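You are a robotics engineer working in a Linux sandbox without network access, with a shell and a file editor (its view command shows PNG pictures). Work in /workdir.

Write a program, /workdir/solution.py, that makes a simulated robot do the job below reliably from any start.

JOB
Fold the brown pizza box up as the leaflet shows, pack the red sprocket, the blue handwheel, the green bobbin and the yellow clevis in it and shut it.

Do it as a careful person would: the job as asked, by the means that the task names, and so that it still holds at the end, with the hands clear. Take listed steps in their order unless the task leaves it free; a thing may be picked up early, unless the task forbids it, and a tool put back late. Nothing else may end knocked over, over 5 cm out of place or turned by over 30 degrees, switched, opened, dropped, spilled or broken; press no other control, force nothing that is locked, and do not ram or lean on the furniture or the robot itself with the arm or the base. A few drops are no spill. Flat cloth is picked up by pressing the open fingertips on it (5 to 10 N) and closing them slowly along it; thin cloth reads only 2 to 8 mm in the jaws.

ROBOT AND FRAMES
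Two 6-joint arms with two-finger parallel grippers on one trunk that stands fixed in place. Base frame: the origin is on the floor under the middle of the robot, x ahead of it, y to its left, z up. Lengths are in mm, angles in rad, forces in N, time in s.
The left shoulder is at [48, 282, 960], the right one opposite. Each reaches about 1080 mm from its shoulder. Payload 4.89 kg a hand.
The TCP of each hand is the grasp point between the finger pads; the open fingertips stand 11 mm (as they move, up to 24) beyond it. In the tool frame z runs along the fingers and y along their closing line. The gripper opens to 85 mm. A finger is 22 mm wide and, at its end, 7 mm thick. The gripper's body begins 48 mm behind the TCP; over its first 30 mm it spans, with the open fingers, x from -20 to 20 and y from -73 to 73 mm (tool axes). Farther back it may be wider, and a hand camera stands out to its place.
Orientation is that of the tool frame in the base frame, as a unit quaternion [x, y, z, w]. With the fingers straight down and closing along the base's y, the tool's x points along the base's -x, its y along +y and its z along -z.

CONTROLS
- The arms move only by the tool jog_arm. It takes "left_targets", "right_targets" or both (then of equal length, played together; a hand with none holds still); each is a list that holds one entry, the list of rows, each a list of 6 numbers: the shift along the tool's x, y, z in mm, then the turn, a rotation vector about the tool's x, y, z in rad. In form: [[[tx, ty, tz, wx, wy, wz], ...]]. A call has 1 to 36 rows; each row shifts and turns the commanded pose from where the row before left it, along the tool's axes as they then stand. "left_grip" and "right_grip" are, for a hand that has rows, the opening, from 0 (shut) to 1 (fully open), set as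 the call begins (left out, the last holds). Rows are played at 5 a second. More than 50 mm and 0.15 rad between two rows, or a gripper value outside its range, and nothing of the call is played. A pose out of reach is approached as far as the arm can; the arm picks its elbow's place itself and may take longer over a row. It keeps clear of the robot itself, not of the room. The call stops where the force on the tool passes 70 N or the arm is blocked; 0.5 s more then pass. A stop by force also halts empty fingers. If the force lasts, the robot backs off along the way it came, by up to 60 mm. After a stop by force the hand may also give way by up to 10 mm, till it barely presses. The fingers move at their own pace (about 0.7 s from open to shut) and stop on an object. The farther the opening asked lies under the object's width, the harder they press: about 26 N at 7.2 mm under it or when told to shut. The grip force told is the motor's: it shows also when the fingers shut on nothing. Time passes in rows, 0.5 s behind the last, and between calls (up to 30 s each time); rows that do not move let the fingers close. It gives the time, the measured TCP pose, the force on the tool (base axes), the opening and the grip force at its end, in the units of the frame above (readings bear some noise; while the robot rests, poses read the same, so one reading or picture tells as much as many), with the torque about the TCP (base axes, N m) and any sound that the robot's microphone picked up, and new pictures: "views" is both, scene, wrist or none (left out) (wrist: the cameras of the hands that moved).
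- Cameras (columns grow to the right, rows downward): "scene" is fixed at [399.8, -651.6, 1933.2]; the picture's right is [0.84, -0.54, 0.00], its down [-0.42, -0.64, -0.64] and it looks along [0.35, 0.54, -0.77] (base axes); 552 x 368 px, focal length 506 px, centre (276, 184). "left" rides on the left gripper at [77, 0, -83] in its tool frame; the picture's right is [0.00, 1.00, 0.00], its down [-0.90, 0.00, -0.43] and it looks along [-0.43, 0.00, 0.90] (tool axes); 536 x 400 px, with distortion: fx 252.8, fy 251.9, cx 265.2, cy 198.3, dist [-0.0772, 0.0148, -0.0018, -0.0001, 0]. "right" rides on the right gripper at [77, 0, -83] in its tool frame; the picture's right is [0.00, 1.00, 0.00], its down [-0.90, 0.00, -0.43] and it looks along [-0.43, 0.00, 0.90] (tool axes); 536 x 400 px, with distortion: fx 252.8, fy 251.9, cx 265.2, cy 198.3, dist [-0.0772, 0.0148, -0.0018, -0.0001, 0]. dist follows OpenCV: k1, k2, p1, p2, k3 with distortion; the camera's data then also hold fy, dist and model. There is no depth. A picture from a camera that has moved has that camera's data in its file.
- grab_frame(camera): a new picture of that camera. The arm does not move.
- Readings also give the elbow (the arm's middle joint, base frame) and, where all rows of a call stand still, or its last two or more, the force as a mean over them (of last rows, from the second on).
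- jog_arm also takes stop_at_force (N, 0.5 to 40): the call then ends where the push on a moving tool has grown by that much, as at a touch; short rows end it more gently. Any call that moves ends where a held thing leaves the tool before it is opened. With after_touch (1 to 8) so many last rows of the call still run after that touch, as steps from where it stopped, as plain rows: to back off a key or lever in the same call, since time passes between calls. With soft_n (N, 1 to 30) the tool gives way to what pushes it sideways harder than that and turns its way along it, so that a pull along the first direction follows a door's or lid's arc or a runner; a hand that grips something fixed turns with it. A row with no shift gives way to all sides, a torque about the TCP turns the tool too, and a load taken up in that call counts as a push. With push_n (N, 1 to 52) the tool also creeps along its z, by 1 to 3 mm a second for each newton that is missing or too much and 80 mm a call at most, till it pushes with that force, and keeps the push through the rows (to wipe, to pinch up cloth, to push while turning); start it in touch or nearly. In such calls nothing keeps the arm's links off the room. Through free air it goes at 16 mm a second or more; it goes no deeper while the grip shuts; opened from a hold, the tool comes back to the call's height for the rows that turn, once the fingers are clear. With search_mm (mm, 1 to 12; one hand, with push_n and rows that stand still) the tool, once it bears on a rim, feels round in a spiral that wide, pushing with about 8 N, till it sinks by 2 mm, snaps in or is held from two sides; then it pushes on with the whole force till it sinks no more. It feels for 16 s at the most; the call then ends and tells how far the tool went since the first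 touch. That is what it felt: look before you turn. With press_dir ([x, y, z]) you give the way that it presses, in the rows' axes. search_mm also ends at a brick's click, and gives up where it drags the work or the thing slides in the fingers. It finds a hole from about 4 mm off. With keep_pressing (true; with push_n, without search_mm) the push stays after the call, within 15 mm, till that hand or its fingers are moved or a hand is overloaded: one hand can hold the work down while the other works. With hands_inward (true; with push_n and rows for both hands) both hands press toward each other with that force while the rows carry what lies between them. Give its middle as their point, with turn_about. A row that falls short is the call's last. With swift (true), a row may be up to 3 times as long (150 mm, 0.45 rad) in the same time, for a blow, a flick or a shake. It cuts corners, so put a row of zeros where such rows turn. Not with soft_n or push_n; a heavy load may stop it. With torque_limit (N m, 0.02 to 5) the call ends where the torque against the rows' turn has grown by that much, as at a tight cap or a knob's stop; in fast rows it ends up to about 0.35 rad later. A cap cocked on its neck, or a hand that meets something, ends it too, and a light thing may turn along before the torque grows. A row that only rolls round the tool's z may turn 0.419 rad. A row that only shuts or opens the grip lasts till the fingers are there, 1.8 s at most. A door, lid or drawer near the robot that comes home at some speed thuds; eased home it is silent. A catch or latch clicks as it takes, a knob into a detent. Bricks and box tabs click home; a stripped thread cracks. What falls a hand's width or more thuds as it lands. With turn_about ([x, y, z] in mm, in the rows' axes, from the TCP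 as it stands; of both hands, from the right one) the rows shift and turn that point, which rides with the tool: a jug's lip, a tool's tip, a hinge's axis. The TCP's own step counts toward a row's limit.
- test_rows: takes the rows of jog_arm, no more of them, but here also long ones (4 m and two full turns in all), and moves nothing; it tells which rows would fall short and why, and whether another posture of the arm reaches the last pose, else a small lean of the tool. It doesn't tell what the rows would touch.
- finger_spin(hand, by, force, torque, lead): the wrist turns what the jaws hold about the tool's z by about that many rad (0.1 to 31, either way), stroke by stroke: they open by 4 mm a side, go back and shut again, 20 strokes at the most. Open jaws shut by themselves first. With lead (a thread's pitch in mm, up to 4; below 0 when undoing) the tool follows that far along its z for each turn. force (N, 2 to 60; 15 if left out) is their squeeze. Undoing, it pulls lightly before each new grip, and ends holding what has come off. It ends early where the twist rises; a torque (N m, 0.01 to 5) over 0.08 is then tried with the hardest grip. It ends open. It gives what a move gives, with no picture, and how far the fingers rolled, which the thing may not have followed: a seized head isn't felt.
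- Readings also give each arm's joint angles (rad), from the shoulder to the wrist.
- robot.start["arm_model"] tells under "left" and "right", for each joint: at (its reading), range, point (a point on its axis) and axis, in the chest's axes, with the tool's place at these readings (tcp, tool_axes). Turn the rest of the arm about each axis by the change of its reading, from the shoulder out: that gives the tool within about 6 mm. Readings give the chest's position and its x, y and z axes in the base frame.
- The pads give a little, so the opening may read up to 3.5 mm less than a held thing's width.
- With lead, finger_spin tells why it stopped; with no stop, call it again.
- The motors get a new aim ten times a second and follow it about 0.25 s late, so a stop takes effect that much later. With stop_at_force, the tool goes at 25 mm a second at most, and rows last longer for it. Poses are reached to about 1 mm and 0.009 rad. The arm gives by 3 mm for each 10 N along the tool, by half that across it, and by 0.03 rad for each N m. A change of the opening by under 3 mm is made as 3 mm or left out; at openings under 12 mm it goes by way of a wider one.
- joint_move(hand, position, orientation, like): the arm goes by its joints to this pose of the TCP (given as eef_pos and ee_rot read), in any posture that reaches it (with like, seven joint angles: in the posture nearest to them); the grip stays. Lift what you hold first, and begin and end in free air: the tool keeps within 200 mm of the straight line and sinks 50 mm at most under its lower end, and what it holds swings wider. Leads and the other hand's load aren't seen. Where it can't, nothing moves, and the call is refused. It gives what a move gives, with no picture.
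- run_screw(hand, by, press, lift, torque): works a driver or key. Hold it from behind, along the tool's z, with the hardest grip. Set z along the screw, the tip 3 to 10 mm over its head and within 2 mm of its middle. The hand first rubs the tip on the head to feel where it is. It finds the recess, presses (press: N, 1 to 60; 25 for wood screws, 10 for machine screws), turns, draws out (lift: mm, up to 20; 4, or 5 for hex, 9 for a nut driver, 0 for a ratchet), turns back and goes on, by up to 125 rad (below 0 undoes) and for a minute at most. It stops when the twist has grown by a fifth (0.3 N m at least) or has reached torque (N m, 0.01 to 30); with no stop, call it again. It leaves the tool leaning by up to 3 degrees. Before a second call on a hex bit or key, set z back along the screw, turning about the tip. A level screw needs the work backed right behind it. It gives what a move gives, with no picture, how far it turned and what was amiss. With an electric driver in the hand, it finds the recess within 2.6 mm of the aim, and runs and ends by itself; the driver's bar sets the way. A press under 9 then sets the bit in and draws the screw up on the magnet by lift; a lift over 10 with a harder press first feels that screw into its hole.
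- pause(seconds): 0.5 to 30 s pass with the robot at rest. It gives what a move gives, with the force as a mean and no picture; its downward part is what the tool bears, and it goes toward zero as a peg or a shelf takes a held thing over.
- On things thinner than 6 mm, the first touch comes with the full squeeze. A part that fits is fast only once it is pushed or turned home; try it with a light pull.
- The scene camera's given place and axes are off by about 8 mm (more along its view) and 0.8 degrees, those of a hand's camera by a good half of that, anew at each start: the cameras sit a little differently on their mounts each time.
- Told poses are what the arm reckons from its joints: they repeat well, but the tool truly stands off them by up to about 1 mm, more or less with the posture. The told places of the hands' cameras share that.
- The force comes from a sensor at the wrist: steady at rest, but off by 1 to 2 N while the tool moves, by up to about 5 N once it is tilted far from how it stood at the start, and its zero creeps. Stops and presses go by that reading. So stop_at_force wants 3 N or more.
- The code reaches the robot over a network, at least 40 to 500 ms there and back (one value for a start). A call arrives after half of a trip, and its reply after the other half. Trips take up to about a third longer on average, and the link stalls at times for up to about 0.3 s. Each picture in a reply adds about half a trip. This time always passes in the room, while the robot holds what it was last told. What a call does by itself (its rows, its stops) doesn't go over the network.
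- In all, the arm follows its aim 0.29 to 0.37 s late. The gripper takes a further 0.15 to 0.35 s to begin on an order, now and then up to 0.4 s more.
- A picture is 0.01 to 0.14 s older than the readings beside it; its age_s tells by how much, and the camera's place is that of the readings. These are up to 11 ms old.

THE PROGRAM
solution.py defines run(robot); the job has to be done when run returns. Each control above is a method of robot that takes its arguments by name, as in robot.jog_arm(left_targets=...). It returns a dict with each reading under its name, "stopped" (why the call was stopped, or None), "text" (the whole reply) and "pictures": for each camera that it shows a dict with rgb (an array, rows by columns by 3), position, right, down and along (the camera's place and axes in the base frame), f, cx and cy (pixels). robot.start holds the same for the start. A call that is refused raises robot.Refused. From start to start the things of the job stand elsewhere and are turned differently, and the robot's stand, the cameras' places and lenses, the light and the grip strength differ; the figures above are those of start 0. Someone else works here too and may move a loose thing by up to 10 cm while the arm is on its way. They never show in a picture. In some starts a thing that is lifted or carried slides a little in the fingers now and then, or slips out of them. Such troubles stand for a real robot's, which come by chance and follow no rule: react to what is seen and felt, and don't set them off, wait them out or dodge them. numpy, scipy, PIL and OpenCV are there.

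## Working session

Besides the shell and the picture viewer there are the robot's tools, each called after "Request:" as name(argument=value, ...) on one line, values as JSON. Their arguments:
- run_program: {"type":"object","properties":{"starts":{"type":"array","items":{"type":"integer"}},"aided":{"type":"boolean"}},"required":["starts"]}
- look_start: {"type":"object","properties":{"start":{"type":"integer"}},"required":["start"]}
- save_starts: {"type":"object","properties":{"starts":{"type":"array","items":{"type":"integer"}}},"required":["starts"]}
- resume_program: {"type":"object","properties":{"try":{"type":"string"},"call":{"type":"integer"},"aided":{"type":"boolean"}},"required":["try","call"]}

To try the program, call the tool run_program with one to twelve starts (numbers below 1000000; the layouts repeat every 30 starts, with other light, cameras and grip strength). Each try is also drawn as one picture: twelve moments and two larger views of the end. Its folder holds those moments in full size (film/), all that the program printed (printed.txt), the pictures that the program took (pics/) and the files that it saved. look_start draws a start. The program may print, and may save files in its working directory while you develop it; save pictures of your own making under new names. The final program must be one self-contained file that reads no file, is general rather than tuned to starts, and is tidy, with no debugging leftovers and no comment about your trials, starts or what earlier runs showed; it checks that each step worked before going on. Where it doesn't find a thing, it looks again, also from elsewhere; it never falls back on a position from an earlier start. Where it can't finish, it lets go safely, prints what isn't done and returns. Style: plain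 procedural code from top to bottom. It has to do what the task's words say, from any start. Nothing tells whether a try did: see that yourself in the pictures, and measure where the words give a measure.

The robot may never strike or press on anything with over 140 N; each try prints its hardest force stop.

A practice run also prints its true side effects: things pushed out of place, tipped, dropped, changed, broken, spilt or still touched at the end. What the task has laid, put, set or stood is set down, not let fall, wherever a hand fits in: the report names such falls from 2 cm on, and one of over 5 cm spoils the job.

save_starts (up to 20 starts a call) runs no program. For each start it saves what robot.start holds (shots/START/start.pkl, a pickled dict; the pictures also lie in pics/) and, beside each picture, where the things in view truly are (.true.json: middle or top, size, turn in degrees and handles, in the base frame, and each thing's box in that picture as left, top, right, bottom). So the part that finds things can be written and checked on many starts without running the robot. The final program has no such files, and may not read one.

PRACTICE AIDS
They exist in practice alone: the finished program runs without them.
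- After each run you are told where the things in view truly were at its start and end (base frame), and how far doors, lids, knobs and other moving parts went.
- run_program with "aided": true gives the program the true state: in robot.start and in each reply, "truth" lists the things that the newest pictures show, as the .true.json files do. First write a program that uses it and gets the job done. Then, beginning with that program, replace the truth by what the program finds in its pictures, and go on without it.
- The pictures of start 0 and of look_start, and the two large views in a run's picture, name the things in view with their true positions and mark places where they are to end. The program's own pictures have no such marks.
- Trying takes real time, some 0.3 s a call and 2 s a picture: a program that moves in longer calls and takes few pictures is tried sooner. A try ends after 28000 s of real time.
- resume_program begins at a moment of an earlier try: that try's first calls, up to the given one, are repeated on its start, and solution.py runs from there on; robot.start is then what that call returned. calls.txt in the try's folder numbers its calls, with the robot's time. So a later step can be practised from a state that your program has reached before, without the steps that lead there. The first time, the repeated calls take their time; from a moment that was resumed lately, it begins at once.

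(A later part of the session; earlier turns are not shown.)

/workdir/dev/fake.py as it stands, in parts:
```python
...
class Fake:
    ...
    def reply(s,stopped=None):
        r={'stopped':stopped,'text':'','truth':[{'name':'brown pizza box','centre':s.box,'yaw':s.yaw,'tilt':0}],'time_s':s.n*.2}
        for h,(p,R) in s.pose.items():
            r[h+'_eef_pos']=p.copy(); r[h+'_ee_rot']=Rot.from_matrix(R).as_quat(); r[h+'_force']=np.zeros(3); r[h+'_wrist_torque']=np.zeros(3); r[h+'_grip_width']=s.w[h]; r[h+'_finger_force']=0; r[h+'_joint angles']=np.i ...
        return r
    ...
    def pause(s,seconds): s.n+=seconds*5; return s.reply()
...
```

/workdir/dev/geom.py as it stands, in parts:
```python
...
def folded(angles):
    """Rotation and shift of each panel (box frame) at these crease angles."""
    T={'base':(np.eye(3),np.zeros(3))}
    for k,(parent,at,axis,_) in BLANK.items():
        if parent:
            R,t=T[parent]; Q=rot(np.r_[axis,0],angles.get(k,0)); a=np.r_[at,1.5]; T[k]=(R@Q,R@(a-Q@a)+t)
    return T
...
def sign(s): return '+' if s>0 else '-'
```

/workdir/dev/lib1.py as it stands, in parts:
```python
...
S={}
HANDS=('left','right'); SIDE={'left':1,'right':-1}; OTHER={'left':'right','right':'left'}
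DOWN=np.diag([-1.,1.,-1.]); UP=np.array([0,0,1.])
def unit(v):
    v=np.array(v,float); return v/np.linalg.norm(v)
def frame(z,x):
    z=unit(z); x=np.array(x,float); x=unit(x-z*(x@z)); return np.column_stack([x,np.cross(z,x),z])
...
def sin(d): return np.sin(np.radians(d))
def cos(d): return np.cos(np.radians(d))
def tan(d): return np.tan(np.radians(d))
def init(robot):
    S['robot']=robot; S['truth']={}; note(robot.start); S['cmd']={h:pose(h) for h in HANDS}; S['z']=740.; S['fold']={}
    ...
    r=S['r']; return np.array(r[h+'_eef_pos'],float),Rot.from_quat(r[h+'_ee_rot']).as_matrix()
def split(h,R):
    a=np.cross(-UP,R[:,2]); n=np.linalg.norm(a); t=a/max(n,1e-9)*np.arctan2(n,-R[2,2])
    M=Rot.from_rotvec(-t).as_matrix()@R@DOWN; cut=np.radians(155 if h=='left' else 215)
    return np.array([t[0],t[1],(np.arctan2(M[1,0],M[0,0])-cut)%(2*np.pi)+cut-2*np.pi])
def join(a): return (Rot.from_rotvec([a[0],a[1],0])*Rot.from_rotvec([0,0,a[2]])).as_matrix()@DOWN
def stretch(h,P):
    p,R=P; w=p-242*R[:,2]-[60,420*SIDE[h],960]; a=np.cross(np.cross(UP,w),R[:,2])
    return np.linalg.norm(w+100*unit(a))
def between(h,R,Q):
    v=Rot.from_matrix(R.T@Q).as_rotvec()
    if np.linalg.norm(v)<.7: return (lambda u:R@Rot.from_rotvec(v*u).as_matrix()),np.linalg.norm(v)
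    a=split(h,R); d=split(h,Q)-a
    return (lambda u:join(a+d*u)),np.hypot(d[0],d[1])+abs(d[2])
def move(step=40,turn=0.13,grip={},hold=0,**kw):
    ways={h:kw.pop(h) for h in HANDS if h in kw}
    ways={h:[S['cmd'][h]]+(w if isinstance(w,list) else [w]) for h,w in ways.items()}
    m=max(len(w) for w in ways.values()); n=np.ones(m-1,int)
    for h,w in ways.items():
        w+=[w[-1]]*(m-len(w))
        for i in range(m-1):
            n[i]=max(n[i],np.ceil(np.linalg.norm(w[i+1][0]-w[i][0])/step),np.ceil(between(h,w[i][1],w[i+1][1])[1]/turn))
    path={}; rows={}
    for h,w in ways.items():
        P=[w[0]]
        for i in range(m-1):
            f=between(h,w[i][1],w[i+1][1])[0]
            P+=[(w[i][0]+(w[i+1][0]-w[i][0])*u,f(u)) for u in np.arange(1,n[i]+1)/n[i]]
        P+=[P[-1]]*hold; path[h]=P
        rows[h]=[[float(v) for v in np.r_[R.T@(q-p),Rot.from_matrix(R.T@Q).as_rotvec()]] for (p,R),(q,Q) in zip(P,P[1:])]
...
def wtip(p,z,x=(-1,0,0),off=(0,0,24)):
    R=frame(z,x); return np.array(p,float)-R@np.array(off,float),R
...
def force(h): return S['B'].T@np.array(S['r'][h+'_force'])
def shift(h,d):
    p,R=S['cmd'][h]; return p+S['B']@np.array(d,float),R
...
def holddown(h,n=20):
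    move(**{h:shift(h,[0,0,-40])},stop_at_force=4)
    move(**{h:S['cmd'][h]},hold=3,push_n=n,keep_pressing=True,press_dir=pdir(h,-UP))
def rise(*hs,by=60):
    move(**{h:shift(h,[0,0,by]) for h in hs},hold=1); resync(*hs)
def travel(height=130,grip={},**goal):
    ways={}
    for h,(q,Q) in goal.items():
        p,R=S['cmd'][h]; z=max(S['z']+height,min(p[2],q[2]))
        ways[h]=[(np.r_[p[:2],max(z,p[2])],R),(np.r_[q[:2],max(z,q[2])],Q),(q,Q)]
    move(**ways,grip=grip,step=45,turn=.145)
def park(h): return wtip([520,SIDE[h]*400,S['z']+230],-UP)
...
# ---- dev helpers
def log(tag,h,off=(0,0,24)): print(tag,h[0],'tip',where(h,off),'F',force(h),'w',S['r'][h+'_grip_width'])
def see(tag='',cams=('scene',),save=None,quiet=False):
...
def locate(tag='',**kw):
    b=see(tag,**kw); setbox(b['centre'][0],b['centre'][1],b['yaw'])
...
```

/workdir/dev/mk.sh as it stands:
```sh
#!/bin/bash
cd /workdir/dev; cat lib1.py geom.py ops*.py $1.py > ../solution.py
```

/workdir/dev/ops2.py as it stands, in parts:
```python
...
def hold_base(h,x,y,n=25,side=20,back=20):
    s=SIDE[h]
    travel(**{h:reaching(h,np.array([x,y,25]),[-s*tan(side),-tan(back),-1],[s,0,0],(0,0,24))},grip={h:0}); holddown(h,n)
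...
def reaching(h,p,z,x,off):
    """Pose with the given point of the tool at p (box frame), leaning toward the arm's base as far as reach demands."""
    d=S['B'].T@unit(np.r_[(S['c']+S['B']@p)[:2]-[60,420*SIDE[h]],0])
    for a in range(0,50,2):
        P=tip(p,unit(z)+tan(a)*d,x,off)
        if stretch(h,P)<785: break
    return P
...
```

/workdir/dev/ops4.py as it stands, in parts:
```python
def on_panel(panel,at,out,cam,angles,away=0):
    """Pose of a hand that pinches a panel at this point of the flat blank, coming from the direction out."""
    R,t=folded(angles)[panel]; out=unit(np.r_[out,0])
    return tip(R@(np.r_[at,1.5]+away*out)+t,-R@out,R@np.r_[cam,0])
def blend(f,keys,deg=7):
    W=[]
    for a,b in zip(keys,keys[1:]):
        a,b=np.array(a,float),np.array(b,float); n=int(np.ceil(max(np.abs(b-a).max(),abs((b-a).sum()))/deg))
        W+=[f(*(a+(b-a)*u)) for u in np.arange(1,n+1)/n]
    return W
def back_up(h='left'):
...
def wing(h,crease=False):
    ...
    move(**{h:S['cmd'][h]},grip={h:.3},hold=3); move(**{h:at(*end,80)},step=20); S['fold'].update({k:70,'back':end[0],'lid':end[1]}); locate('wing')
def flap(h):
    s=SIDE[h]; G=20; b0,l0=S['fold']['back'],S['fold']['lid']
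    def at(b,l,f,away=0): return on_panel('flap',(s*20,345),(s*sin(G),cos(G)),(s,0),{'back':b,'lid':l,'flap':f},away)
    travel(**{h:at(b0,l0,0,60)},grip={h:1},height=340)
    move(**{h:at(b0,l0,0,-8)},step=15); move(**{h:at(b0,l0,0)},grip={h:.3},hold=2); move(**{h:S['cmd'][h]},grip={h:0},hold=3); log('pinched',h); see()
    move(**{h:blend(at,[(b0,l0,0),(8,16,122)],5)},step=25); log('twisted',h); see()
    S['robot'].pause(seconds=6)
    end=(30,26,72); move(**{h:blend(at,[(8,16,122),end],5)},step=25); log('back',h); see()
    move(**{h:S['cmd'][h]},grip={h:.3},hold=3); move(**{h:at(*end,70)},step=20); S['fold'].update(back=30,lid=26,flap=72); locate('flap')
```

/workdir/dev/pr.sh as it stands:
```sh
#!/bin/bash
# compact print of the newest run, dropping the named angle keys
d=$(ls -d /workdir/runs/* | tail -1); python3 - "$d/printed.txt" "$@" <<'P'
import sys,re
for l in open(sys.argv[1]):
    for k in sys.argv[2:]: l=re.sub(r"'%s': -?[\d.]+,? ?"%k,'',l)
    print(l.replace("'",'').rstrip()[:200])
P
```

```bash
cd /workdir/dev; python3 - <<'P'
import re
s=open('lib1.py').read()
s=s.replace('''def split(h,R):
    a=np.cross(-UP,R[:,2]); n=np.linalg.norm(a); t=a/max(n,1e-9)*np.arctan2(n,-R[2,2])
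    M=Rot.from_rotvec(-t).as_matrix()@R@DOWN; cut=np.radians(155 if h=='left' else 215)
''','''def bearing(h,p):
    d=np.array(p[:2])-[60,420*SIDE[h]]; return np.degrees(np.arctan2(d[1],d[0])+SIDE[h]*np.arcsin(min(1,134/np.linalg.norm(d))))
def split(h,P):
    p,R=P; a=np.cross(-UP,R[:,2]); n=np.linalg.norm(a); t=a/max(n,1e-9)*np.arctan2(n,-R[2,2])
    M=Rot.from_rotvec(-t).as_matrix()@R@DOWN; cut=np.radians(180+bearing(h,p-242*R[:,2]))
''')
s=s.replace('''def between(h,R,Q):
    v=Rot.from_matrix(R.T@Q).as_rotvec()
    if np.linalg.norm(v)<.7: return (lambda u:R@Rot.from_rotvec(v*u).as_matrix()),np.linalg.norm(v)
    a=split(h,R); d=split(h,Q)-a
''','''def between(h,A,B):
    R=A[1]; v=Rot.from_matrix(R.T@B[1]).as_rotvec(); a=split(h,A); d=split(h,B)-a
    if np.linalg.norm(v)<.7 and abs(d[2])<3: return (lambda u:R@Rot.from_rotvec(v*u).as_matrix()),np.linalg.norm(v)
''')
s=s.replace("between(h,w[i][1],w[i+1][1])","between(h,w[i],w[i+1])")
s=s.replace("'F',force(h),'w'","'F',force(h),'T',S['B'].T@np.array(S['r'][h+'_wrist_torque'])*1000,'w'")
open('lib1.py','w').write(s)
s=open('ops4.py').read()
s=s[:s.index('def flap(h)')]+'''def flap(h,top=118):
    s=SIDE[h]; G=25; b0,l0=S['fold']['back'],S['fold']['lid']
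    def at(b,l,f,away=0): return on_panel('flap',(s*20,345),(s*sin(G),cos(G)),(s,0),{'back':b,'lid':l,'flap':f},away)
    travel(**{h:at(b0,l0,0,60)},grip={h:1},height=300)
    move(**{h:at(b0,l0,0,-8)},step=15); move(**{h:at(b0,l0,0)},grip={h:.3},hold=2); move(**{h:S['cmd'][h]},grip={h:0},hold=3); log('pinched',h); see()
    move(**{h:blend(at,[(b0,l0,0),(24,2,top)],6)},step=25); log('twisted',h); see()
    S['robot'].pause(seconds=6); move(**{h:S['cmd'][h]},hold=2); log('held',h)
    move(**{h:blend(at,[(24,2,top),(28,2,90)],6)},step=25,hold=2); log('90',h)
    end=(32,2,68); move(**{h:blend(at,[(28,2,90),end],6)},step=25,hold=2); log('back',h); see()
    move(**{h:S['cmd'][h]},grip={h:.3},hold=3); move(**{h:at(*end,70)},step=20); S['fold'].update(back=30,lid=0,flap=68); locate('flap')
'''
open('ops4.py','w').write(s)
P
cat > ops5.py <<'E'
PARTS={'red sprocket':(50,50,21,(27,-47)),'green bobbin':(40,40,24,(-27,-17)),'blue handwheel':(47,47,22,(27,17)),'yellow clevis':(47,26,20,(-27,50))}
def slanted(p,heading,lean,width):
    """Pose of the hand, camera uppermost, whose pads hold a thing that stands at p."""
    d=np.array([cos(heading),sin(heading),0]); R=frame(d*sin(lean)-UP*cos(lean),d); reach=24-13*(width/85)**2.7
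    return np.array(p,float)+UP*(3+11*sin(lean)+9*cos(lean))-R[:,2]*(reach-9),R
def pack(name):
    h='right'; long,short,high,spot=PARTS[name]; t=S['truth'][name]; p=np.r_[t['centre'][:2],S['z']]; q=S['c']+S['B']@np.r_[spot,3]
    down=bearing(h,q)-22; options=[]
    for off in list(range(-105,-14,5))+list(range(20,60,5)):
        heading=bearing(h,p)+off; turn=(heading-t['yaw']+45)%180-45; width=short if turn<45 else long; askew=abs((turn+45)%90-45)*(long!=short)
        for lean in range(0,46,3):
            if max(stretch(h,slanted(p,heading,lean,width)),stretch(h,slanted(q+80*UP,down,lean,width)))<790:
                options.append((lean+2*askew+.05*abs(off+30)+10*(off>0)+5*(width>short),heading,lean,width)); break
    _,heading,lean,width=min(options); print(name,heading,lean,width)
    P=slanted(p,heading,lean,width); up=lambda P,z:(P[0]+UP*z,P[1])
    travel(**{h:up(P,60)},grip={h:min(1,(width+24)/85)},height=150)
    move(**{h:P},step=12); move(**{h:P},grip={h:0},hold=3); log('grip',h)
    Q=slanted(q,down,lean,width); move(**{h:[up(P,75),up(Q,75),up(Q,12)]},step=25)
    move(**{h:up(Q,-6)},stop_at_force=3,step=3); log('down',h)
    move(**{h:S['cmd'][h]},grip={h:(width+12)/85},hold=3); move(**{h:up(Q,90)},step=15); locate(); print(S['B'].T@(S['truth'][name]['centre']-S['c']))
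def on_lid(h,b,l,x,corners,side,back,head,depth=28):
    """Pose in which the nearest of these tool points lies on the lid's outside, near its front crease."""
    s=SIDE[h]; R,t=folded({'back':b,'lid':l})['lid']; a=max(b+l,90-back); n=np.array([0,sin(a),-cos(a)])
    p=R@[x,328.6,0]+t-depth*np.array([0,cos(a),sin(a)])
    P=reaching(h,p,[-s*tan(side),-tan(back),-1],[s*sin(head),cos(head),0],corners[0])
    gap=((np.array(corners)-corners[0])@P[1].T@S['B']@n).min()
    return P[0]-S['B']@n*gap,P[1]
def shut():
    tips=[(-11,y,24) for y in (0,-7,7)]+[(11,y,24) for y in (-7,7)]
    def push(b,l,h='right',x=-30): return on_lid(h,b,l,x,tips,15,np.interp(b+l,[20,90],[30,8]),0)
    def vee(h,b,l,out=0):
        s=SIDE[h]; g=s*np.sign(frame(-UP,[0,1,0])[0,1]); A=[(x,-g*y,19) for x in (-11,11) for y in (30,37)]
        P=on_lid(h,b,l,0,A,18,0,35); x=(S['B'].T@(P[0]+P[1]@[-11,g*30,19]-S['c']))[0]
        return P[0]+S['B']@[s*(86+out)-x,0,0],P[1]
    travel(left=reaching('left',np.array([55,-93,70]),[-tan(25),0,-1],[1,0,0],(0,0,24)),grip={'left':0},height=130); holddown('left',18); log('holder','left')
    p,R=push(20,0); travel(right=(p+S['B']@[0,35,0],R),grip={'right':0},height=260)
    move(right=blend(push,[(20,0),(60,4),(88,12)]),step=20,hold=1); log('upright','right'); see()
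    move(right=blend(push,[(88,12),(92,32)]),step=10,hold=1); log('raised','right'); see(); S['fold'].update(back=90,lid=32)
    S['robot'].pause(seconds=4)
    rise('left',by=30); log('let go','right'); see('free')
    p,R=vee('left',92,30,25); move(left=[shift('left',[100,0,20]),(p+S['B']@[80,15,30],R),(p+S['B']@[0,15,30],R),(p,R)],grip={'left':60/85},step=25)
    move(left=vee('left',92,33),step=6,hold=1); log('vee','left'); see()
    p,R=vee('right',92,30,25); move(right=[shift('right',[0,25,30]),(p+S['B']@[0,25,40],R)],step=25); move(right=(p,R),grip={'right':60/85},step=10)
    move(right=vee('right',92,33),step=6,hold=1); log('vee','right'); see(); S['fold'].update({'wing+':92,'wing-':92})
    for l in (45,57,68):
        move(**{h:[vee(h,91,l-6),vee(h,91,l)] for h in HANDS},step=6,hold=1); log('down','left'); log('down','right'); see()
    S['fold'].update(lid=68)
    def flapper(y,z): return reaching('left',np.array([45,y,z]),[-tan(20),tan(6),-1],[0,1,0],(11,0,24))
    move(left=[shift('left',[20,0,40]),flapper(-125,150),flapper(-118,84)],grip={'left':0},step=20); see('left off')
    move(left=flapper(-73,84),step=6,hold=1); log('flap','left'); see()
    move(left=[flapper(-79,68),flapper(-82,57)],right=[vee('right',91,75,4),vee('right',91,81,6)],step=4,hold=1); log('in','left'); log('in','right'); see()
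    S['fold'].update(lid=81,flap=92)
    move(left=[flapper(-110,62),flapper(-110,130)],step=15); see('flap off')
    move(right=[shift('right',[-15,0,50]),shift('right',[-80,0,80])],step=20); see('all off')
    travel(left=reaching('left',np.array([0,-65,100]),[-tan(10),0,-1],[0,1,0],(0,0,24)),height=130)
    for z in (62,56,52):
        move(left=reaching('left',np.array([0,-65,z]),[-tan(10),0,-1],[0,1,0],(0,0,24)),step=3,hold=2); log('press','left'); see()
    S['robot'].pause(seconds=8); rise('left',by=100); see('shut'); S['robot'].pause(seconds=15); see('later')
E
cat > e19.py <<'E'
TRAY={'front':90,'top':85,'inner':95,'side+':89,'side-':89,'front ear+':90,'front ear-':90,'back ear+':84,'back ear-':84}
def run(robot):
    init(robot); locate('start'); S['fold']=dict(TRAY)
    travel(left=wtip([560,520,S['z']+250],-UP),height=200); hold_base('right',0,-25,side=25,back=0)
    back_up()
    wing('left')
    rise('right',by=90)
    travel(left=wtip([560,520,S['z']+300],-UP),right=wtip([650,-300,S['z']+200],-UP),height=200)
    hold_base('left',0,-28,side=25,back=0)
    wing('right'); S['fold'].update(back=33,lid=0)
    flap('right')
    rise('left',by=90)
    travel(right=park('right'),left=wtip([620,520,S['z']+230],-UP),height=250); locate('parked',save='lid')
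    for n in PARTS: pack(n)
    travel(right=park('right'),height=250); locate('packed',save='packed')
    shut()
    travel(right=park('right'),left=park('left'),height=150); locate('end',save='end')
E
python3 - <<'P'
s=open('/workdir/dev/fake.py').read()
s=s.replace("'yaw':s.yaw,'tilt':0}]","'yaw':s.yaw,'tilt':0}]+[{'name':n,'centre':np.array([s.edge+x,y,750]),'yaw':65} for n,x,y in (('red sprocket',350,-289),('blue handwheel',60,-170),('green bobbin',200,-400),('yellow clevis',330,-100))]")
open('/workdir/dev/fake.py','w').write(s)
P
./mk.sh e19; python3 fake.py -v 615 176 685 176 555 176 | cut -c1-330
```

```text
== edge 615.0 y0 176.0 rows 1145
373 travel gap 437 l j3 0.85 err 0 jump 0.08 room 291;  
373 hold_base gap 331 r j3 0.80 err 0 jump 0.17 room 30;  
374 back_up gap 151 l j3 0.60 err 0 jump 0.12 room 32; {'l:wing+': 6} 
375 wing gap 117 l j3 0.26 err 0 jump 0.14 room 66; {'l:wing+': -1} 
376 rise gap 190 r j3 0.81 err 0 jump 0.05 room 60;  
377 travel gap 163 l j3 0.93 err 0 jump 0.04 room 238; r j3 0.71 err 0 jump 0.12 room 163;  
378 hold_base gap 416 l j7 0.91 err 0 jump 0.09 room 30;  
379 wing gap 63 r j3 0.54 err 0 jump 0.21 room 154; {'r:wing-': 0} 
380 flap gap 87 r j3 0.68 err 0 jump 0.14 room 128; {'r:flap': 1, 'r:lid': 3} 
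381 rise gap 166 l j7 0.91 err 0 jump 0.06 room 60;  
382 travel gap 168 l j7 0.91 err 0 jump 0.09 room 154; r j3 0.85 err 0 jump 0.06 room 264;  
383 pack gap 214 r j6 0.31 err 0 jump 0.22 room -4; {'r:side+': 11, 'r:side-': 5} <<<
384 travel gap 239 r j6 0.32 err 0 jump 0.11 room 176;  
385 shut gap 20 l j3 0.75 err 0 jump 0.18 room 57; r j3 0.70 err 0 jump 0.15 room 85; {'l:front': 6, 'l:top': 6, 'l:inner': 6, 'l:side+': 7, 'l:front ear+': 9, 'r:lid': -8, 'r:flap': -18, 'l:wing+': -4, 'l:lid': -8, 'l:flap': -18, 'r:wing-': -4} <<<
386 travel gap 75 l j3 0.85 err 0 jump 0.10 room 184; r j3 0.85 err 0 jump 0.15 room 165;  
== edge 685.0 y0 176.0 rows 1154
373 travel gap 437 l j3 0.85 err 0 jump 0.08 room 318;  
373 hold_base gap 370 r j3 0.62 err 0 jump 0.21 room 27;  
374 back_up gap 151 l j7 0.71 err 0 jump 0.10 room 32; {'l:wing+': 6} 
375 wing gap 121 l j7 0.41 err 0 jump 0.18 room 66; {'l:wing+': -1} 
376 rise gap 183 r j3 0.63 err 0 jump 0.05 room 57;  
377 travel gap 162 l j7 0.97 err 0 jump 0.04 room 238; r j3 0.53 err 0 jump 0.16 room 160;  
378 hold_base gap 437 l j7 0.91 err 0 jump 0.09 room 30;  
379 wing gap 63 r j3 0.58 err 0 jump 0.21 room 154; {'r:wing-': 0} 
380 flap gap 89 r j7 0.71 err 0 jump 0.14 room 128; {'r:flap': 1, 'r:lid': 3} 
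381 rise gap 166 l j7 0.91 err 0 jump 0.05 room 60;  
382 travel gap 168 l j7 0.91 err 0 jump 0.09 room 154; r j3 0.85 err 0 jump 0.07 room 264;  
383 pack gap 236 r j6 0.26 err 0 jump 0.20 room 8; {'r:side+': 7, 'r:side-': -6, 'r:back ear-': -7, 'r:lid': -2, 'r:back ear+': 8} <<<
384 travel gap 251 r j6 0.26 err 0 jump 0.11 room 164;  
385 shut gap 20 l j3 0.62 err 0 jump 0.15 room 57; r j3 0.70 err 0 jump 0.14 room 82; {'l:front': 6, 'l:top': 6, 'l:inner': 6, 'l:side+': 7, 'l:front ear+': 9, 'r:lid': -9, 'r:flap': -10, 'l:wing+': -4, 'l:lid': -8, 'l:flap': -18, 'r:wing-': -12} <<<
386 travel gap 89 l j3 0.81 err 0 jump 0.15 room 184; r j3 0.85 err 0 jump 0.14 room 162;  
== edge 555.0 y0 176.0 rows 1140
373 travel gap 437 l j3 0.85 err 0 jump 0.08 room 280;  
373 hold_base gap 304 r j3 0.85 err 0 jump 0.13 room 30;  
374 back_up gap 151 l j3 0.44 err 0 jump 0.14 room 32; {'l:wing+': 6} 
375 wing gap 120 l j3 0.12 err 0 jump 0.13 room 66; {'l:wing+': -1} <<<
376 rise gap 190 r j7 0.93 err 0 jump 0.05 room 60;  
377 travel gap 163 l j3 0.78 err 0 jump 0.04 room 238; r j7 0.93 err 0 jump 0.08 room 163;  
378 hold_base gap 406 l j7 0.91 err 0 jump 0.09 room 30;  
379 wing gap 63 r j3 0.42 err 0 jump 0.22 room 145; {'r:wing-': 0} 
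380 flap gap 82 r j3 0.64 err 0 jump 0.13 room 128; {'r:flap': 1, 'r:lid': 3} 
381 rise gap 166 l j7 0.91 err 0 jump 0.06 room 60;  
382 travel gap 168 l j7 0.91 err 0 jump 0.08 room 154; r j3 0.85 err 0 jump 0.07 room 264;  
383 pack gap 202 r j6 0.30 err 0 jump 0.19 room -32; {'r:side+': 10, 'r:side-': 10} <<<
384 travel gap 234 r j6 0.30 err 0 jump 0.12 room 178;  
385 shut gap 20 l j7 0.91 err 0 jump 0.15 room 57; r j3 0.65 err 0 jump 0.15 room 86; {'l:front': 6, 'l:top': 6, 'l:inner': 6, 'l:side+': 7, 'l:front ear+': 9, 'r:lid': -8, 'r:flap': -18, 'l:wing+': -4, 'l:lid': -8, 'l:flap': -18, 'r:wing-': -4} <<<
386 travel gap 73 l j3 0.85 err 0 jump 0.07 room 184; r j3 0.85 err 0 jump 0.13 room 166;  
```

Request:
resume_program(try="023", call=170, aided=true)

```text
refused: try: one of 013_start13, 014_start0, 015_start0, 016_start0, 017_start0, 018_start0, 019_start0, 020_start0, 021_start0, 022_start0, 023_start0, 024_start0
```

Request:
resume_program(try="023_start0", call=170, aided=true)

```text
start 0: the program ran to its end; ended at 696 s after 144 calls; force stops 0; side effects: none; picture: runs/025_start0/film.png
truly, at the start (base frame, mm): brown pizza box middle [828.0, 106.0, 741.0], turned 21.0 degrees; red sprocket middle [967.0, -289.0, 750.0], turned 73.0 degrees; brown pizza box inside top [828.0, 107.0, 743.0], turned 21.0 degrees; blue handwheel middle [742.0, -170.0, 751.0], turned 142.0 degrees; green bobbin middle [941.0, -170.0, 752.0], turned -124.0 degrees; yellow clevis middle [814.0, -189.0, 750.0], turned 65.0 degrees; brown pizza box left back ear middle [677.0, 177.0, 741.0], turned to 0.0 degrees (shut 90.0, open 0.0); brown pizza box left lid wing middle [643.0, 292.0, 741.0], turned to 0.0 degrees (shut 90.0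, open 0.0); brown pizza box back wall middle [785.0, 219.0, 741.0], turned to -0.0 degrees (shut 90.0, open 0.0); brown pizza box lid middle [743.0, 327.0, 741.0], turned to 0.0 degrees (shut 90.0, open 0.0); brown pizza box left side middle [720.0, 64.0, 741.0], turned to 0.0 degrees (shut 90.0, open 0.0); brown pizza box lid flap middle [703.0, 431.0, 741.0], turned to 0.0 degrees (shut 90.0, open 0.0); brown pizza box right lid wing middle [841.0, 368.0, 741.0], turned to 0.0 degrees (shut 90.0, open 0.0); brown pizza box right back ear middle [893.0, 260.0, 741.0], turned to 0.0 degrees (shut 90.0, open 0.0); brown pizza box right side middle [937.0, 147.0, 741.0], turned to 0.0 degrees (shut 90.0, open 0.0); brown pizza box left front ear middle [764.0, -50.0, 741.0], turned to -0.0 degrees (shut 90.0, open 0.0)
truly, at the end (base frame, mm): brown pizza box middle [979.0, 108.0, 741.0], turned 93.0 degrees; red sprocket middle [1011.0, 149.0, 753.0], turned 119.0 degrees; brown pizza box inside top [977.0, 108.0, 743.0], turned 93.0 degrees; blue handwheel middle [940.0, 142.0, 754.0], turned -180.0 degrees; green bobbin middle [865.0, -234.0, 752.0], turned -129.0 degrees; yellow clevis middle [907.0, 86.0, 753.0], turned 101.0 degrees; brown pizza box right lid wing middle [792.0, 194.0, 840.0], turned to 66.7 degrees (shut 90.0, open 0.0); brown pizza box lid flap middle [742.0, 97.0, 921.0], turned to 61.9 degrees (shut 90.0, open 0.0); brown pizza box lid middle [783.0, 99.0, 828.0], turned to 44.3 degrees (shut 90.0, open 0.0)
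truly, parts that move: brown pizza box left back ear turns from 90 (shut) to 0 (open) degrees: 0 at the start, 0 to 90.1 on the way, 83.6 at the end; brown pizza box left lid wing turns from 90 (shut) to 0 (open) degrees: 0 at the start, 0 to 117.8 on the way, 66.1 at the end; brown pizza box back wall turns from 90 (shut) to 0 (open) degrees: -0 at the start, -2.9 to 90.6 on the way, 25 at the end; brown pizza box lid turns from 90 (shut) to 0 (open) degrees: 0 at the start, -1.7 to 87.7 on the way, 44.3 at the end; brown pizza box left side turns from 90 (shut) to 0 (open) degrees: 0 at the start, 0 to 88.8 on the way, 88.8 at the end; brown pizza box lid flap turns from 90 (shut) to 0 (open) degrees: 0 at the start, 0 to 117 on the way, 61.9 at the end; brown pizza box right lid wing turns from 90 (shut) to 0 (open) degrees: 0 at the start, -0.3 to 117.8 on the way, 66.7 at the end; brown pizza box right back ear turns from 90 (shut) to 0 (open) degrees: 0 at the start, 0 to 90.1 on the way, 84.4 at the end
'ls': 88.7, 'rs': 88.5, 'lbe': 90.1, 'rbe': 90.1, 'bw': 90.6, 'l': 41.7, 'lf': 68.3, 'llw': 66.2} [841.0, 171.0, 741.0] 108.0 0 
  left off {'wt': 81.8, 'lfe': 89.7, 'iw': 97.3, 'fw': 89.5, 'rfe': 89.8, 'ls': 88.7, 'rs': 88.7, 'lbe': 89.5, 'rbe': 89.5, 'bw': 89.2, 'l': 30.9, 'lf': 68.2, 'llw': 66.1} [960.0, 140.0, 741.0] 90.0 0 
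flap l tip [ 44.8 -83.5  82.5] F [-0.1 -0.5 -0.4] T [109.8 -11.9   0. ] w 0.0
   {'wt': 81.8, 'iw': 97.3, 'fw': 89.5, 'rfe': 89.8, 'ls': 88.7, 'rs': 88.7, 'lbe': 87.4, 'rbe': 87.3, 'bw': 63.5, 'l': 25.8, 'lf': 68.2, 'llw': 66.1} [970.0, 136.0, 741.0] 88.0 0 
in l tip [ 43.8 -91.9  55.7] F [-0.3  0.2 -0.1] T [ 19.3 -40.3  30. ] w 0.0
in r tip [-70.3 -63.7  61.5] F [ 0.1  0.3 -0.2] T [-20.3 -19.6 -20. ] w 60.5
   {'wt': 81.8, 'iw': 97.3, 'fw': 89.5, 'rfe': 89.8, 'ls': 88.7, 'rs': 88.7, 'lbe': 87.5, 'rbe': 87.5, 'bw': 65.6, 'l': 25.8, 'lf': 68.2, 'llw': 66.1} [970.0, 136.0, 741.0] 88.0 0 
  flap off {'wt': 81.8, 'iw': 97.3, 'fw': 89.5, 'rfe': 89.8, 'ls': 88.7, 'rs': 88.7, 'lbe': 87.8, 'rbe': 87.8, 'bw': 68.2, 'l': 26.0, 'lf': 68.2, 'llw': 66.1} [980.0, 135.0, 741.0] 86.0 0 
  all off {'wt': 81.8, 'iw': 97.3, 'fw': 89.5, 'rfe': 89.8, 'ls': 88.7, 'rs': 88.7, 'lbe': 87.8, 'rbe': 87.7, 'bw': 67.9, 'l': 26.4, 'lf': 68.2, 'llw': 66.1} [980.0, 135.0, 741.0] 86.0 0 
press l tip [ -0.7 -64.7  66.8] F [ 2.6  0.1 10. ] T [-257.9  124.5  110. ] w 0.0
   {'wt': 81.8, 'iw': 97.3, 'fw': 89.5, 'rfe': 89.8, 'ls': 88.7, 'rs': 88.7, 'lbe': 83.6, 'rbe': 84.4, 'l': 87.5, 'lf': 64.9, 'llw': 66.1} [980.0, 110.0, 742.0] 92.0 0 
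press l tip [ -0.1 -66.4  65.6] F [ 1.9 -0.2 18.3] T [-441.   -52.3   90. ] w 0.0
   {'wt': 81.8, 'iw': 97.3, 'fw': 89.5, 'rfe': 89.8, 'ls': 88.7, 'rs': 88.7, 'lbe': 83.6, 'rbe': 84.4, 'l': 87.7, 'lf': 64.9, 'llw': 66.1} [980.0, 110.0, 742.0] 92.0 0 
press l tip [ -0.2 -67.1  64.8] F [ 2.4  0.1 23.7] T [-660.9  -48.5  110. ] w 0.0
   {'wt': 81.8, 'iw': 97.3, 'fw': 89.5, 'rfe': 89.8, 'ls': 88.7, 'rs': 88.7, 'lbe': 83.6, 'rbe': 84.4, 'l': 87.7, 'lf': 64.9, 'llw': 66.1} [980.0, 110.0, 742.0] 92.0 0 
  shut {'wt': 81.8, 'lfe': 89.7, 'iw': 97.3, 'rfe': 89.8, 'ls': 88.8, 'rs': 88.7, 'lbe': 83.6, 'rbe': 84.4, 'bw': 25.0, 'l': 60.7, 'lf': 61.9, 'llw': 66.1} [979.0, 108.0, 741.0] 93.0 0 
  later {'wt': 81.8, 'lfe': 89.7, 'iw': 97.3, 'rfe': 89.8, 'ls': 88.8, 'rs': 88.7, 'lbe': 83.6, 'rbe': 84.4, 'bw': 25.0, 'l': 60.7, 'lf': 61.9, 'llw': 66.1} [979.0, 108.0, 741.0] 93.0 0 
  end {'rlw': 66.7, 'l': 44.3, 'lf': 61.9} [979.0, 108.0, 741.0] 93.0 0
```

```bash
cd /workdir; dev/pr.sh wt iw fw rfe lfe ls rs lbe rbe | sed -n 5,75p
```

```text
pinched l tip [105.  215.6 110. ] F [-0.9 -2.4  1.5] T [ 354.5 -316.2 -120. ] w 2.9
   {} [738.0, 177.0, 741.0] 91.0 0
twisted l tip [ 77.6 189.2 134. ] F [2.3 1.5 0.6] T [-140.7  -37.6   80. ] w 3.3
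   {rlw: 117.7, l: 6.5} [738.0, 177.0, 741.0] 91.0 0
back l tip [ 92.4 198.7 127.8] F [-0.9  0.  -0.7] T [181.7  96.8 -60. ] w 3.3
   {rlw: 70.1} [739.0, 177.0, 741.0] 91.0 0
  wing {rlw: 68.5} [739.0, 177.0, 741.0] 91.0 0
pinched r tip [-106.3  215.4  108.1] F [-0.5 -0.8 -1.4] T [ 128.1 -112.3   90. ] w 2.9
   {} [739.0, 176.0, 741.0] 91.0 0
twisted r tip [-79.8 189.9 131.9] F [-3.4  0.1  1.3] T [-259.3   44.5 -160. ] w 3.3
   {l: 4.1, llw: 117.6} [739.0, 176.0, 741.0] 91.0 0
back r tip [-93.8 199.1 125.6] F [ 1.3 -0.7 -2.9] T [ 155.6 -252.8   60. ] w 2.9
   {l: -1.6, llw: 69.6} [740.0, 177.0, 741.0] 91.0 0
  wing {llw: 68.5} [740.0, 177.0, 741.0] 91.0 0
pinched r tip [-20.8 307.1 138.6] F [-0.7 -0.8 -1.9] T [ -0.7 -40.   60. ] w 2.9
   {l: -1.5} [740.0, 177.0, 741.0] 91.0 0
twisted r tip [-20.8 291.8 113.1] F [ 0.8 -5.3 -3.2] T [-401.5  -83.   -90. ] w 3.3
   {lf: 116.8, llw: 68.5} [740.0, 177.0, 741.0] 91.0 0
held r tip [-20.8 291.8 113. ] F [ 0.6 -5.7 -3.5] T [-361.9 -103.7 -110. ] w 3.3
90 r tip [-20.5 291.  131.6] F [ 0.2 -3.3 -3.6] T [-180.5  -26.9  -40. ] w 3.3
back r tip [-20.3 287.9 147.4] F [-0.7  0.4 -1.3] T [  87.  -171.5  -10. ] w 2.9
   {llw: 68.5} [740.0, 177.0, 741.0] 91.0 0
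  flap {bw: 33.5} [740.0, 177.0, 741.0] 91.0 0
  parked {bw: 33.5, rlw: 68.4, lf: 68.6} [740.0, 177.0, 741.0] 91.0 0
red sprocket -30.189557584740395 24 50
grip r tip [-472.4 -222.2    5.1] F [-0.9 -0.1  0.2] T [  48.1 -110.9   70. ] w 48.4
down r tip [ 28.  -51.6   8.4] F [-0.3 -0.7  0.9] T [119.6 -22.1  40. ] w 48.4
   {bw: 33.5, rlw: 68.4} [740.0, 177.0, 741.0] 91.0 0
[ 26.2 -47.5  13. ]
green bobbin -22.571609985326074 9 40
grip r tip [-351.4 -196.5    3.2] F [-0.5 -0.2 -0.5] T [ 18.8 -70.3  10. ] w 0.0
down r tip [-26.8 -17.8   4.9] F [-0.4 -0.5  1.2] T [ 78.9 -61.4  30. ] w 0.0
   {bw: 33.5, llw: 68.5} [740.0, 177.0, 741.0] 91.0 0
[-413.1 -117.8   12. ]
blue handwheel -20.49928305490131 9 47
grip r tip [-347.6    1.4    1.5] F [-0.7 -0.2  0. ] T [  28.3 -100.5   10. ] w 45.5
down r tip [27.3 14.8  4.7] F [-0.8 -0.4  0.8] T [  27.9 -120.5   30. ] w 45.5
   {bw: 33.5} [740.0, 177.0, 741.0] 91.0 0
[25.3 17.6 14. ]
yellow clevis -22.75006483290449 0 47
grip r tip [-366.8  -68.5    0.4] F [-0.7 -0.2 -0.5] T [  18.3 -100.3   10. ] w 47.3
down r tip [-27.1  50.4   3.3] F [-0.1 -0.1  1.1] T [-40.9 -49.3  40. ] w 47.3
   {bw: 33.5, llw: 68.5} [740.0, 177.0, 741.0] 91.0 0
[-28.1  50.5  13. ]
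  packed {bw: 33.5, rlw: 68.4, lf: 68.6} [740.0, 177.0, 741.0] 91.0 0
holder l tip [ 54.1 -93.6  56.5] F [-0.2  3.2 18.1] T [239.8 -14.2   0. ] w 0.0
upright r tip [-28.8  86.1 202.2] F [-0.3  0.  -0.7] T [ 88.6 -81.6  20. ] w 0.0
   {bw: 90.3, l: 7.6, lf: 68.6, llw: 68.5} [740.0, 178.0, 742.0] 91.0 1
raised r tip [-28.3  23.  179.3] F [-0.9  0.9 -0.3] T [ 39.1 -50.7  20. ] w 0.0
   {bw: 90.5, l: 32.6, lf: 68.6, llw: 68.5} [740.0, 178.0, 743.0] 91.0 1
let go r tip [-28.1  22.5 179.1] F [-0.9 -0.1 -0.3] T [  68.2 -101.2   20. ] w 0.0
  free {bw: 90.5, l: 32.4, lf: 68.6, llw: 68.5} [743.0, 177.0, 741.0] 92.0 0
vee l tip [ 66.9   0.2 164.1] F [ 1.2 -0.3  0.1] T [111.6  88.1   0. ] w 60.1
   {bw: 90.5, l: 30.5, lf: 68.6, llw: 68.5} [751.0, 164.0, 741.0] 90.0 0
vee r tip [-64.7   1.5 163.7] F [-1.5 -0.1 -0.3] T [  86.8 -181.5  -40. ] w 60.1
   {bw: 90.5, l: 35.0, lf: 68.5, llw: 68.5} [771.0, 170.0, 741.0] 103.0 0
down l tip [ 67.2 -21.6 145.4] F [2.4 0.4 1.4] T [ 69.8 -11.2  80. ] w 60.1
down r tip [-65.5 -20.8 146.3] F [-2.   1.4  3.5] T [-70.    1.2 -60. ] w 60.5
   {bw: 90.5, l: 41.3, lf: 68.5, llw: 68.1} [785.0, 165.0, 741.0] 104.0 0
down l tip [ 66.5 -41.6 120.4] F [ 0.5 -0.2  0.2] T [50.5 29.1 30. ] w 60.1
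down r tip [-65.5 -41.6 120.5] F [-1.9  1.5  2.8] T [-59.6  21.  -70. ] w 62.0
   {bw: 90.5, l: 41.1, lf: 68.4, llw: 67.8} [815.0, 164.0, 741.0] 108.0 0
down l tip [ 67.2 -54.5  98.7] F [ 0.7  4.5 11.8] T [ 267.5  425.4 -190. ] w 62.0
down r tip [-65.  -54.8  93.6] F [-0.8  0.6  2.7] T [ 28.9 -60.5   0. ] w 63.6
   {bw: 90.6, l: 41.7, lf: 68.3, llw: 66.2} [841.0, 171.0, 741.0] 108.0 0
  left off {bw: 89.2, l: 30.9, lf: 68.2, llw: 66.1} [960.0, 140.0, 741.0] 90.0 0
flap l tip [ 44.8 -83.5  82.5] F [-0.1 -0.5 -0.4] T [109.8 -11.9   0. ] w 0.0
   {bw: 63.5, l: 25.8, lf: 68.2, llw: 66.1} [970.0, 136.0, 741.0] 88.0 0
in l tip [ 43.8 -91.9  55.7] F [-0.3  0.2 -0.1] T [ 19.3 -40.3  30. ] w 0.0
in r tip [-70.3 -63.7  61.5] F [ 0.1  0.3 -0.2] T [-20.3 -19.6 -20. ] w 60.5
   {bw: 65.6, l: 25.8, lf: 68.2, llw: 66.1} [970.0, 136.0, 741.0] 88.0 0
```

View /workdir/runs/025_start0/film.png

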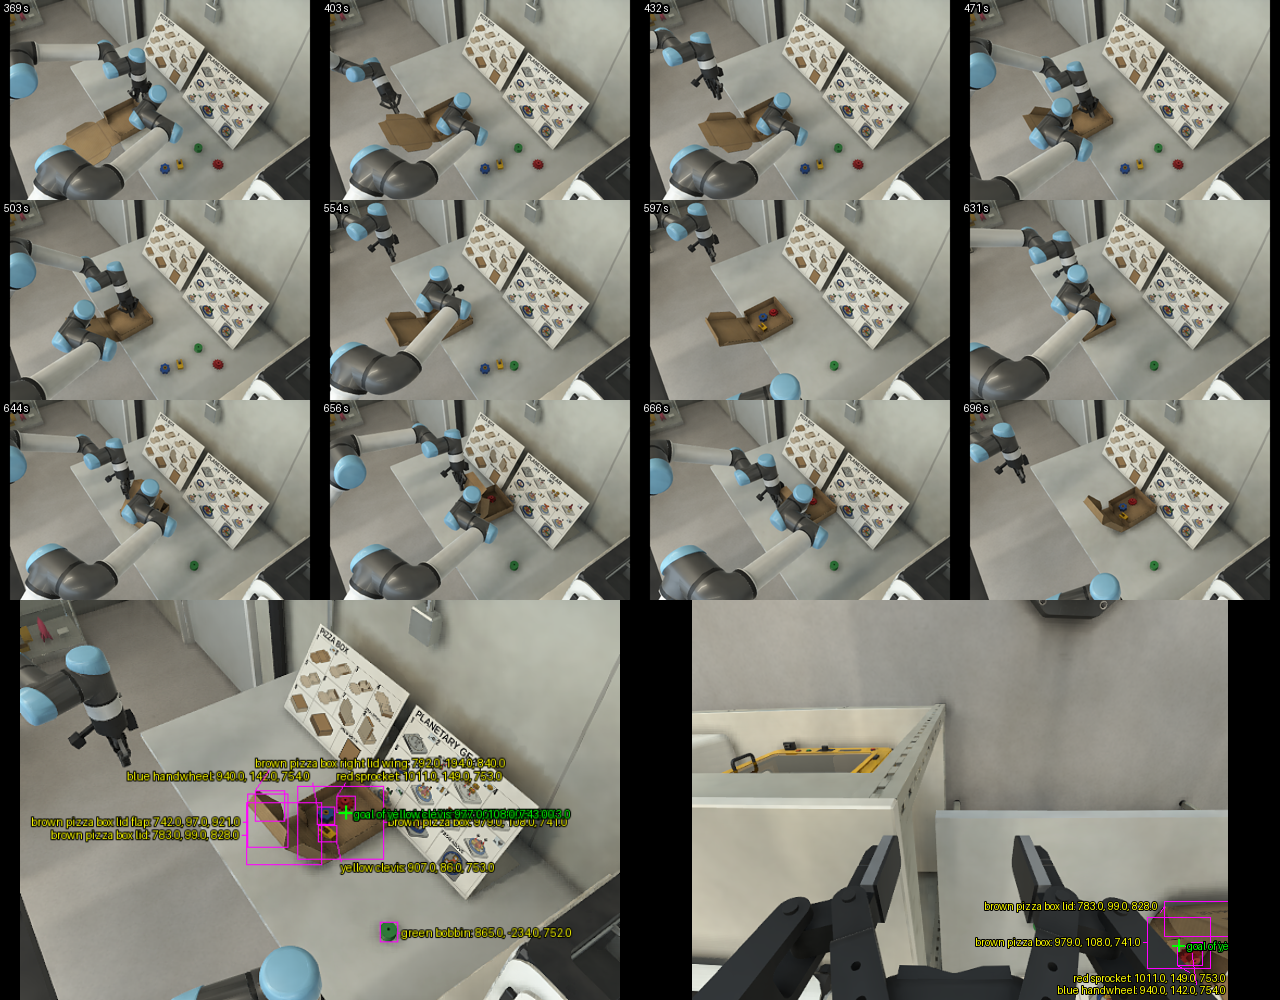

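```bash
cd /workdir
grep -n "" runs/025_start0/calls.txt | sed -n 255,275p | tr '\n' ';'; cd dev; python3 - <<'P'
s=open('ops5.py').read()
s=s[:s.index('def shut()')]+'''def corners(y,z): return [(x,y+np.sign(y)*t,z) for x in (-11,11) for t in (0,7)]
def fork(h,b,l,gap,wide,depth=28):
    """Pose of the open hand with one finger on the lid's outside and the other at gap from it; also that other finger's corners."""
    s=SIDE[h]; Q,t=folded({'back':b,'lid':l})['lid']; a=max(b+l,90); n=np.array([0,sin(a),-cos(a)]); reach=24-13*(wide/85)**2.7
    p=Q@[0,328.6,0]+t-depth*np.array([0,cos(a),sin(a)]); y=s*unit(gap)
    for lean in range(0,40,2):
        z=np.array([0,-sin(lean),-cos(lean)]); z=unit(z-y*(z@y)); R=np.column_stack([np.cross(y,z),y,z])
        A=np.array(corners(-s*wide/2,reach))@R.T; c=p-A[(A@n).argmin()]
        if stretch(h,(S['c']+S['B']@c,S['B']@R))<780: break
    return c,R,c+np.array(corners(s*wide/2,reach))@R.T
def world(c,R): return S['c']+S['B']@c,S['B']@R
def shut():
    tips=[(-11,y,24) for y in (0,-7,7)]+[(11,y,24) for y in (-7,7)]
    def push(b,l): return on_lid('left',b,l,-10,tips,5,np.interp(b+l,[20,90],[15,5]),0)
    def wings(b,l,out):
        c,R,F=fork('left',b,l,[80,-24,-14],85); near=F[F[:,0].argmin()]; x=85.5+out
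        return {'left':world(c+[x-near[0],0,0],R),'right':reaching('right',np.r_[-x,near[1:]],[tan(18),0,-1],[-1,0,0],(-11,0,24))}
    def both(keys,**kw):
        W=[wings(*k) for k in keys]; move(**{h:[w[h] for w in W] for h in HANDS},**kw)
    p,R=push(20,0)
    travel(right=reaching('right',np.array([-55,-93,70]),[tan(28),0,-1],[-1,0,0],(0,0,24)),left=(p+S['B']@[0,35,0],R),grip={'left':0,'right':0},height=240); holddown('right',18); log('holder','right')
    move(left=blend(push,[(20,0),(60,4),(88,12),(92,36)]),step=20,hold=1); log('raised','left'); see()
    S['robot'].pause(seconds=10)
    move(left=blend(push,[(92,36),(55,15)]),step=20); see('standing'); S['fold'].update(back=60,lid=20)
    move(left=[shift('left',[0,15,45]),(lambda P:(P[0]+[0,0,45],P[1]))(wings(55,15,22)['left'])],grip={'left':1},step=20)
    move(left=blend(lambda b,l:wings(b,l,20)['left'],[(55,15),(55,16),(91,31)]),step=15,hold=1); log('fork','left'); see(); S['fold'].update(back=90,lid=31)
    rise('right',by=30); see('free')
    p,R=wings(91,31,35)['right']; move(right=[shift('right',[-70,0,40]),(p+S['B']@[-20,0,0],R),(p,R)],step=25)
    both([(91,31,20),(91,31,0)],step=4,hold=2); log('in','left'); log('in','right'); see(); S['fold'].update({'wing+':92,'wing-':92})
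    for l in (45,57,68):
        both([(91,l-6,0),(91,l,0)],step=6,hold=2); log('down','left'); log('down','right'); see()
    S['fold'].update(lid=68)
    both([(91,68,12)],step=4,hold=2); log('out','left'); see()
    move(right=shift('right',[-60,0,60]),left=shift('left',[0,0,10]),step=4); see('10 up')
    move(left=shift('left',[0,0,15]),step=4); see('25 up'); S['robot'].pause(seconds=10); locate('later',save='half')
'''
open('ops5.py','w').write(s)
P
cat > e20.py <<'E'
TRAY={'front':90,'top':85,'inner':95,'side+':89,'side-':89,'front ear+':90,'front ear-':90,'back ear+':84,'back ear-':84}
def run(robot):
    init(robot); locate('start'); S['fold']=dict(TRAY); S['fold'].update({'back':33,'wing+':68,'wing-':68,'flap':68})
    shut()
E
./mk.sh e20; python3 fake.py -v 615 176 685 176 555 176 | cut -c1-330
```

```text
255:255 572.3 s jog_arm;256:256 572.4 s grab_frame;257:257 575.6 s jog_arm;258:258 577.3 s jog_arm;259:259 579.5 s jog_arm;260:260 584.5 s jog_arm;261:261 586.4 s jog_arm;262:262 588.4 s jog_arm;263:263 590.5 s jog_arm;264:264 590.6 s grab_frame;265:265 596.8 s jog_arm;266:266 596.8 s grab_frame;267:267 600.8 s jog_arm;268:268 602.4 s jog_arm;269:269 603.9 s jog_arm;270:270 608.5 s jog_arm;271:271 614.7 s jog_arm;272:272 614.8 s grab_frame;273:273 617.4 s jog_arm;274:274 617.4 s grab_frame;275:275 622.0 s pause;== edge 615.0 y0 176.0 rows 283
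377 shut gap 70 l j3 0.27 err 0 jump 0.20 room 126; r j3 0.46 err 0 jump 0.23 room 56; {'r:front': 5, 'r:top': 5, 'r:inner': 5, 'r:side-': 5, 'r:front ear-': 9, 'l:lid': -8, 'l:flap': -18, 'l:wing+': -5, 'r:lid': 3, 'r:wing-': 5, 'r:flap': 8} 
== edge 685.0 y0 176.0 rows 283
377 shut gap 70 l j3 0.42 err 0 jump 0.16 room 126; r j3 0.50 err 0 jump 0.22 room 48; {'r:front': 2, 'r:top': 2, 'r:inner': 3, 'r:side-': -3, 'r:front ear-': 4, 'l:lid': -8, 'l:flap': -18, 'l:wing+': -5, 'r:flap': 3, 'r:wing-': 6, 'r:lid': 3} 
== edge 555.0 y0 176.0 rows 283
377 shut gap 70 l j3 0.16 err 0 jump 0.24 room 126; r j3 0.83 err 0 jump 0.14 room 56; {'r:front': 5, 'r:top': 5, 'r:inner': 5, 'r:side-': 5, 'r:front ear-': 9, 'l:lid': -8, 'l:flap': -18, 'l:wing+': -5, 'r:lid': 3, 'r:wing-': 5, 'r:flap': 8} <<<
```

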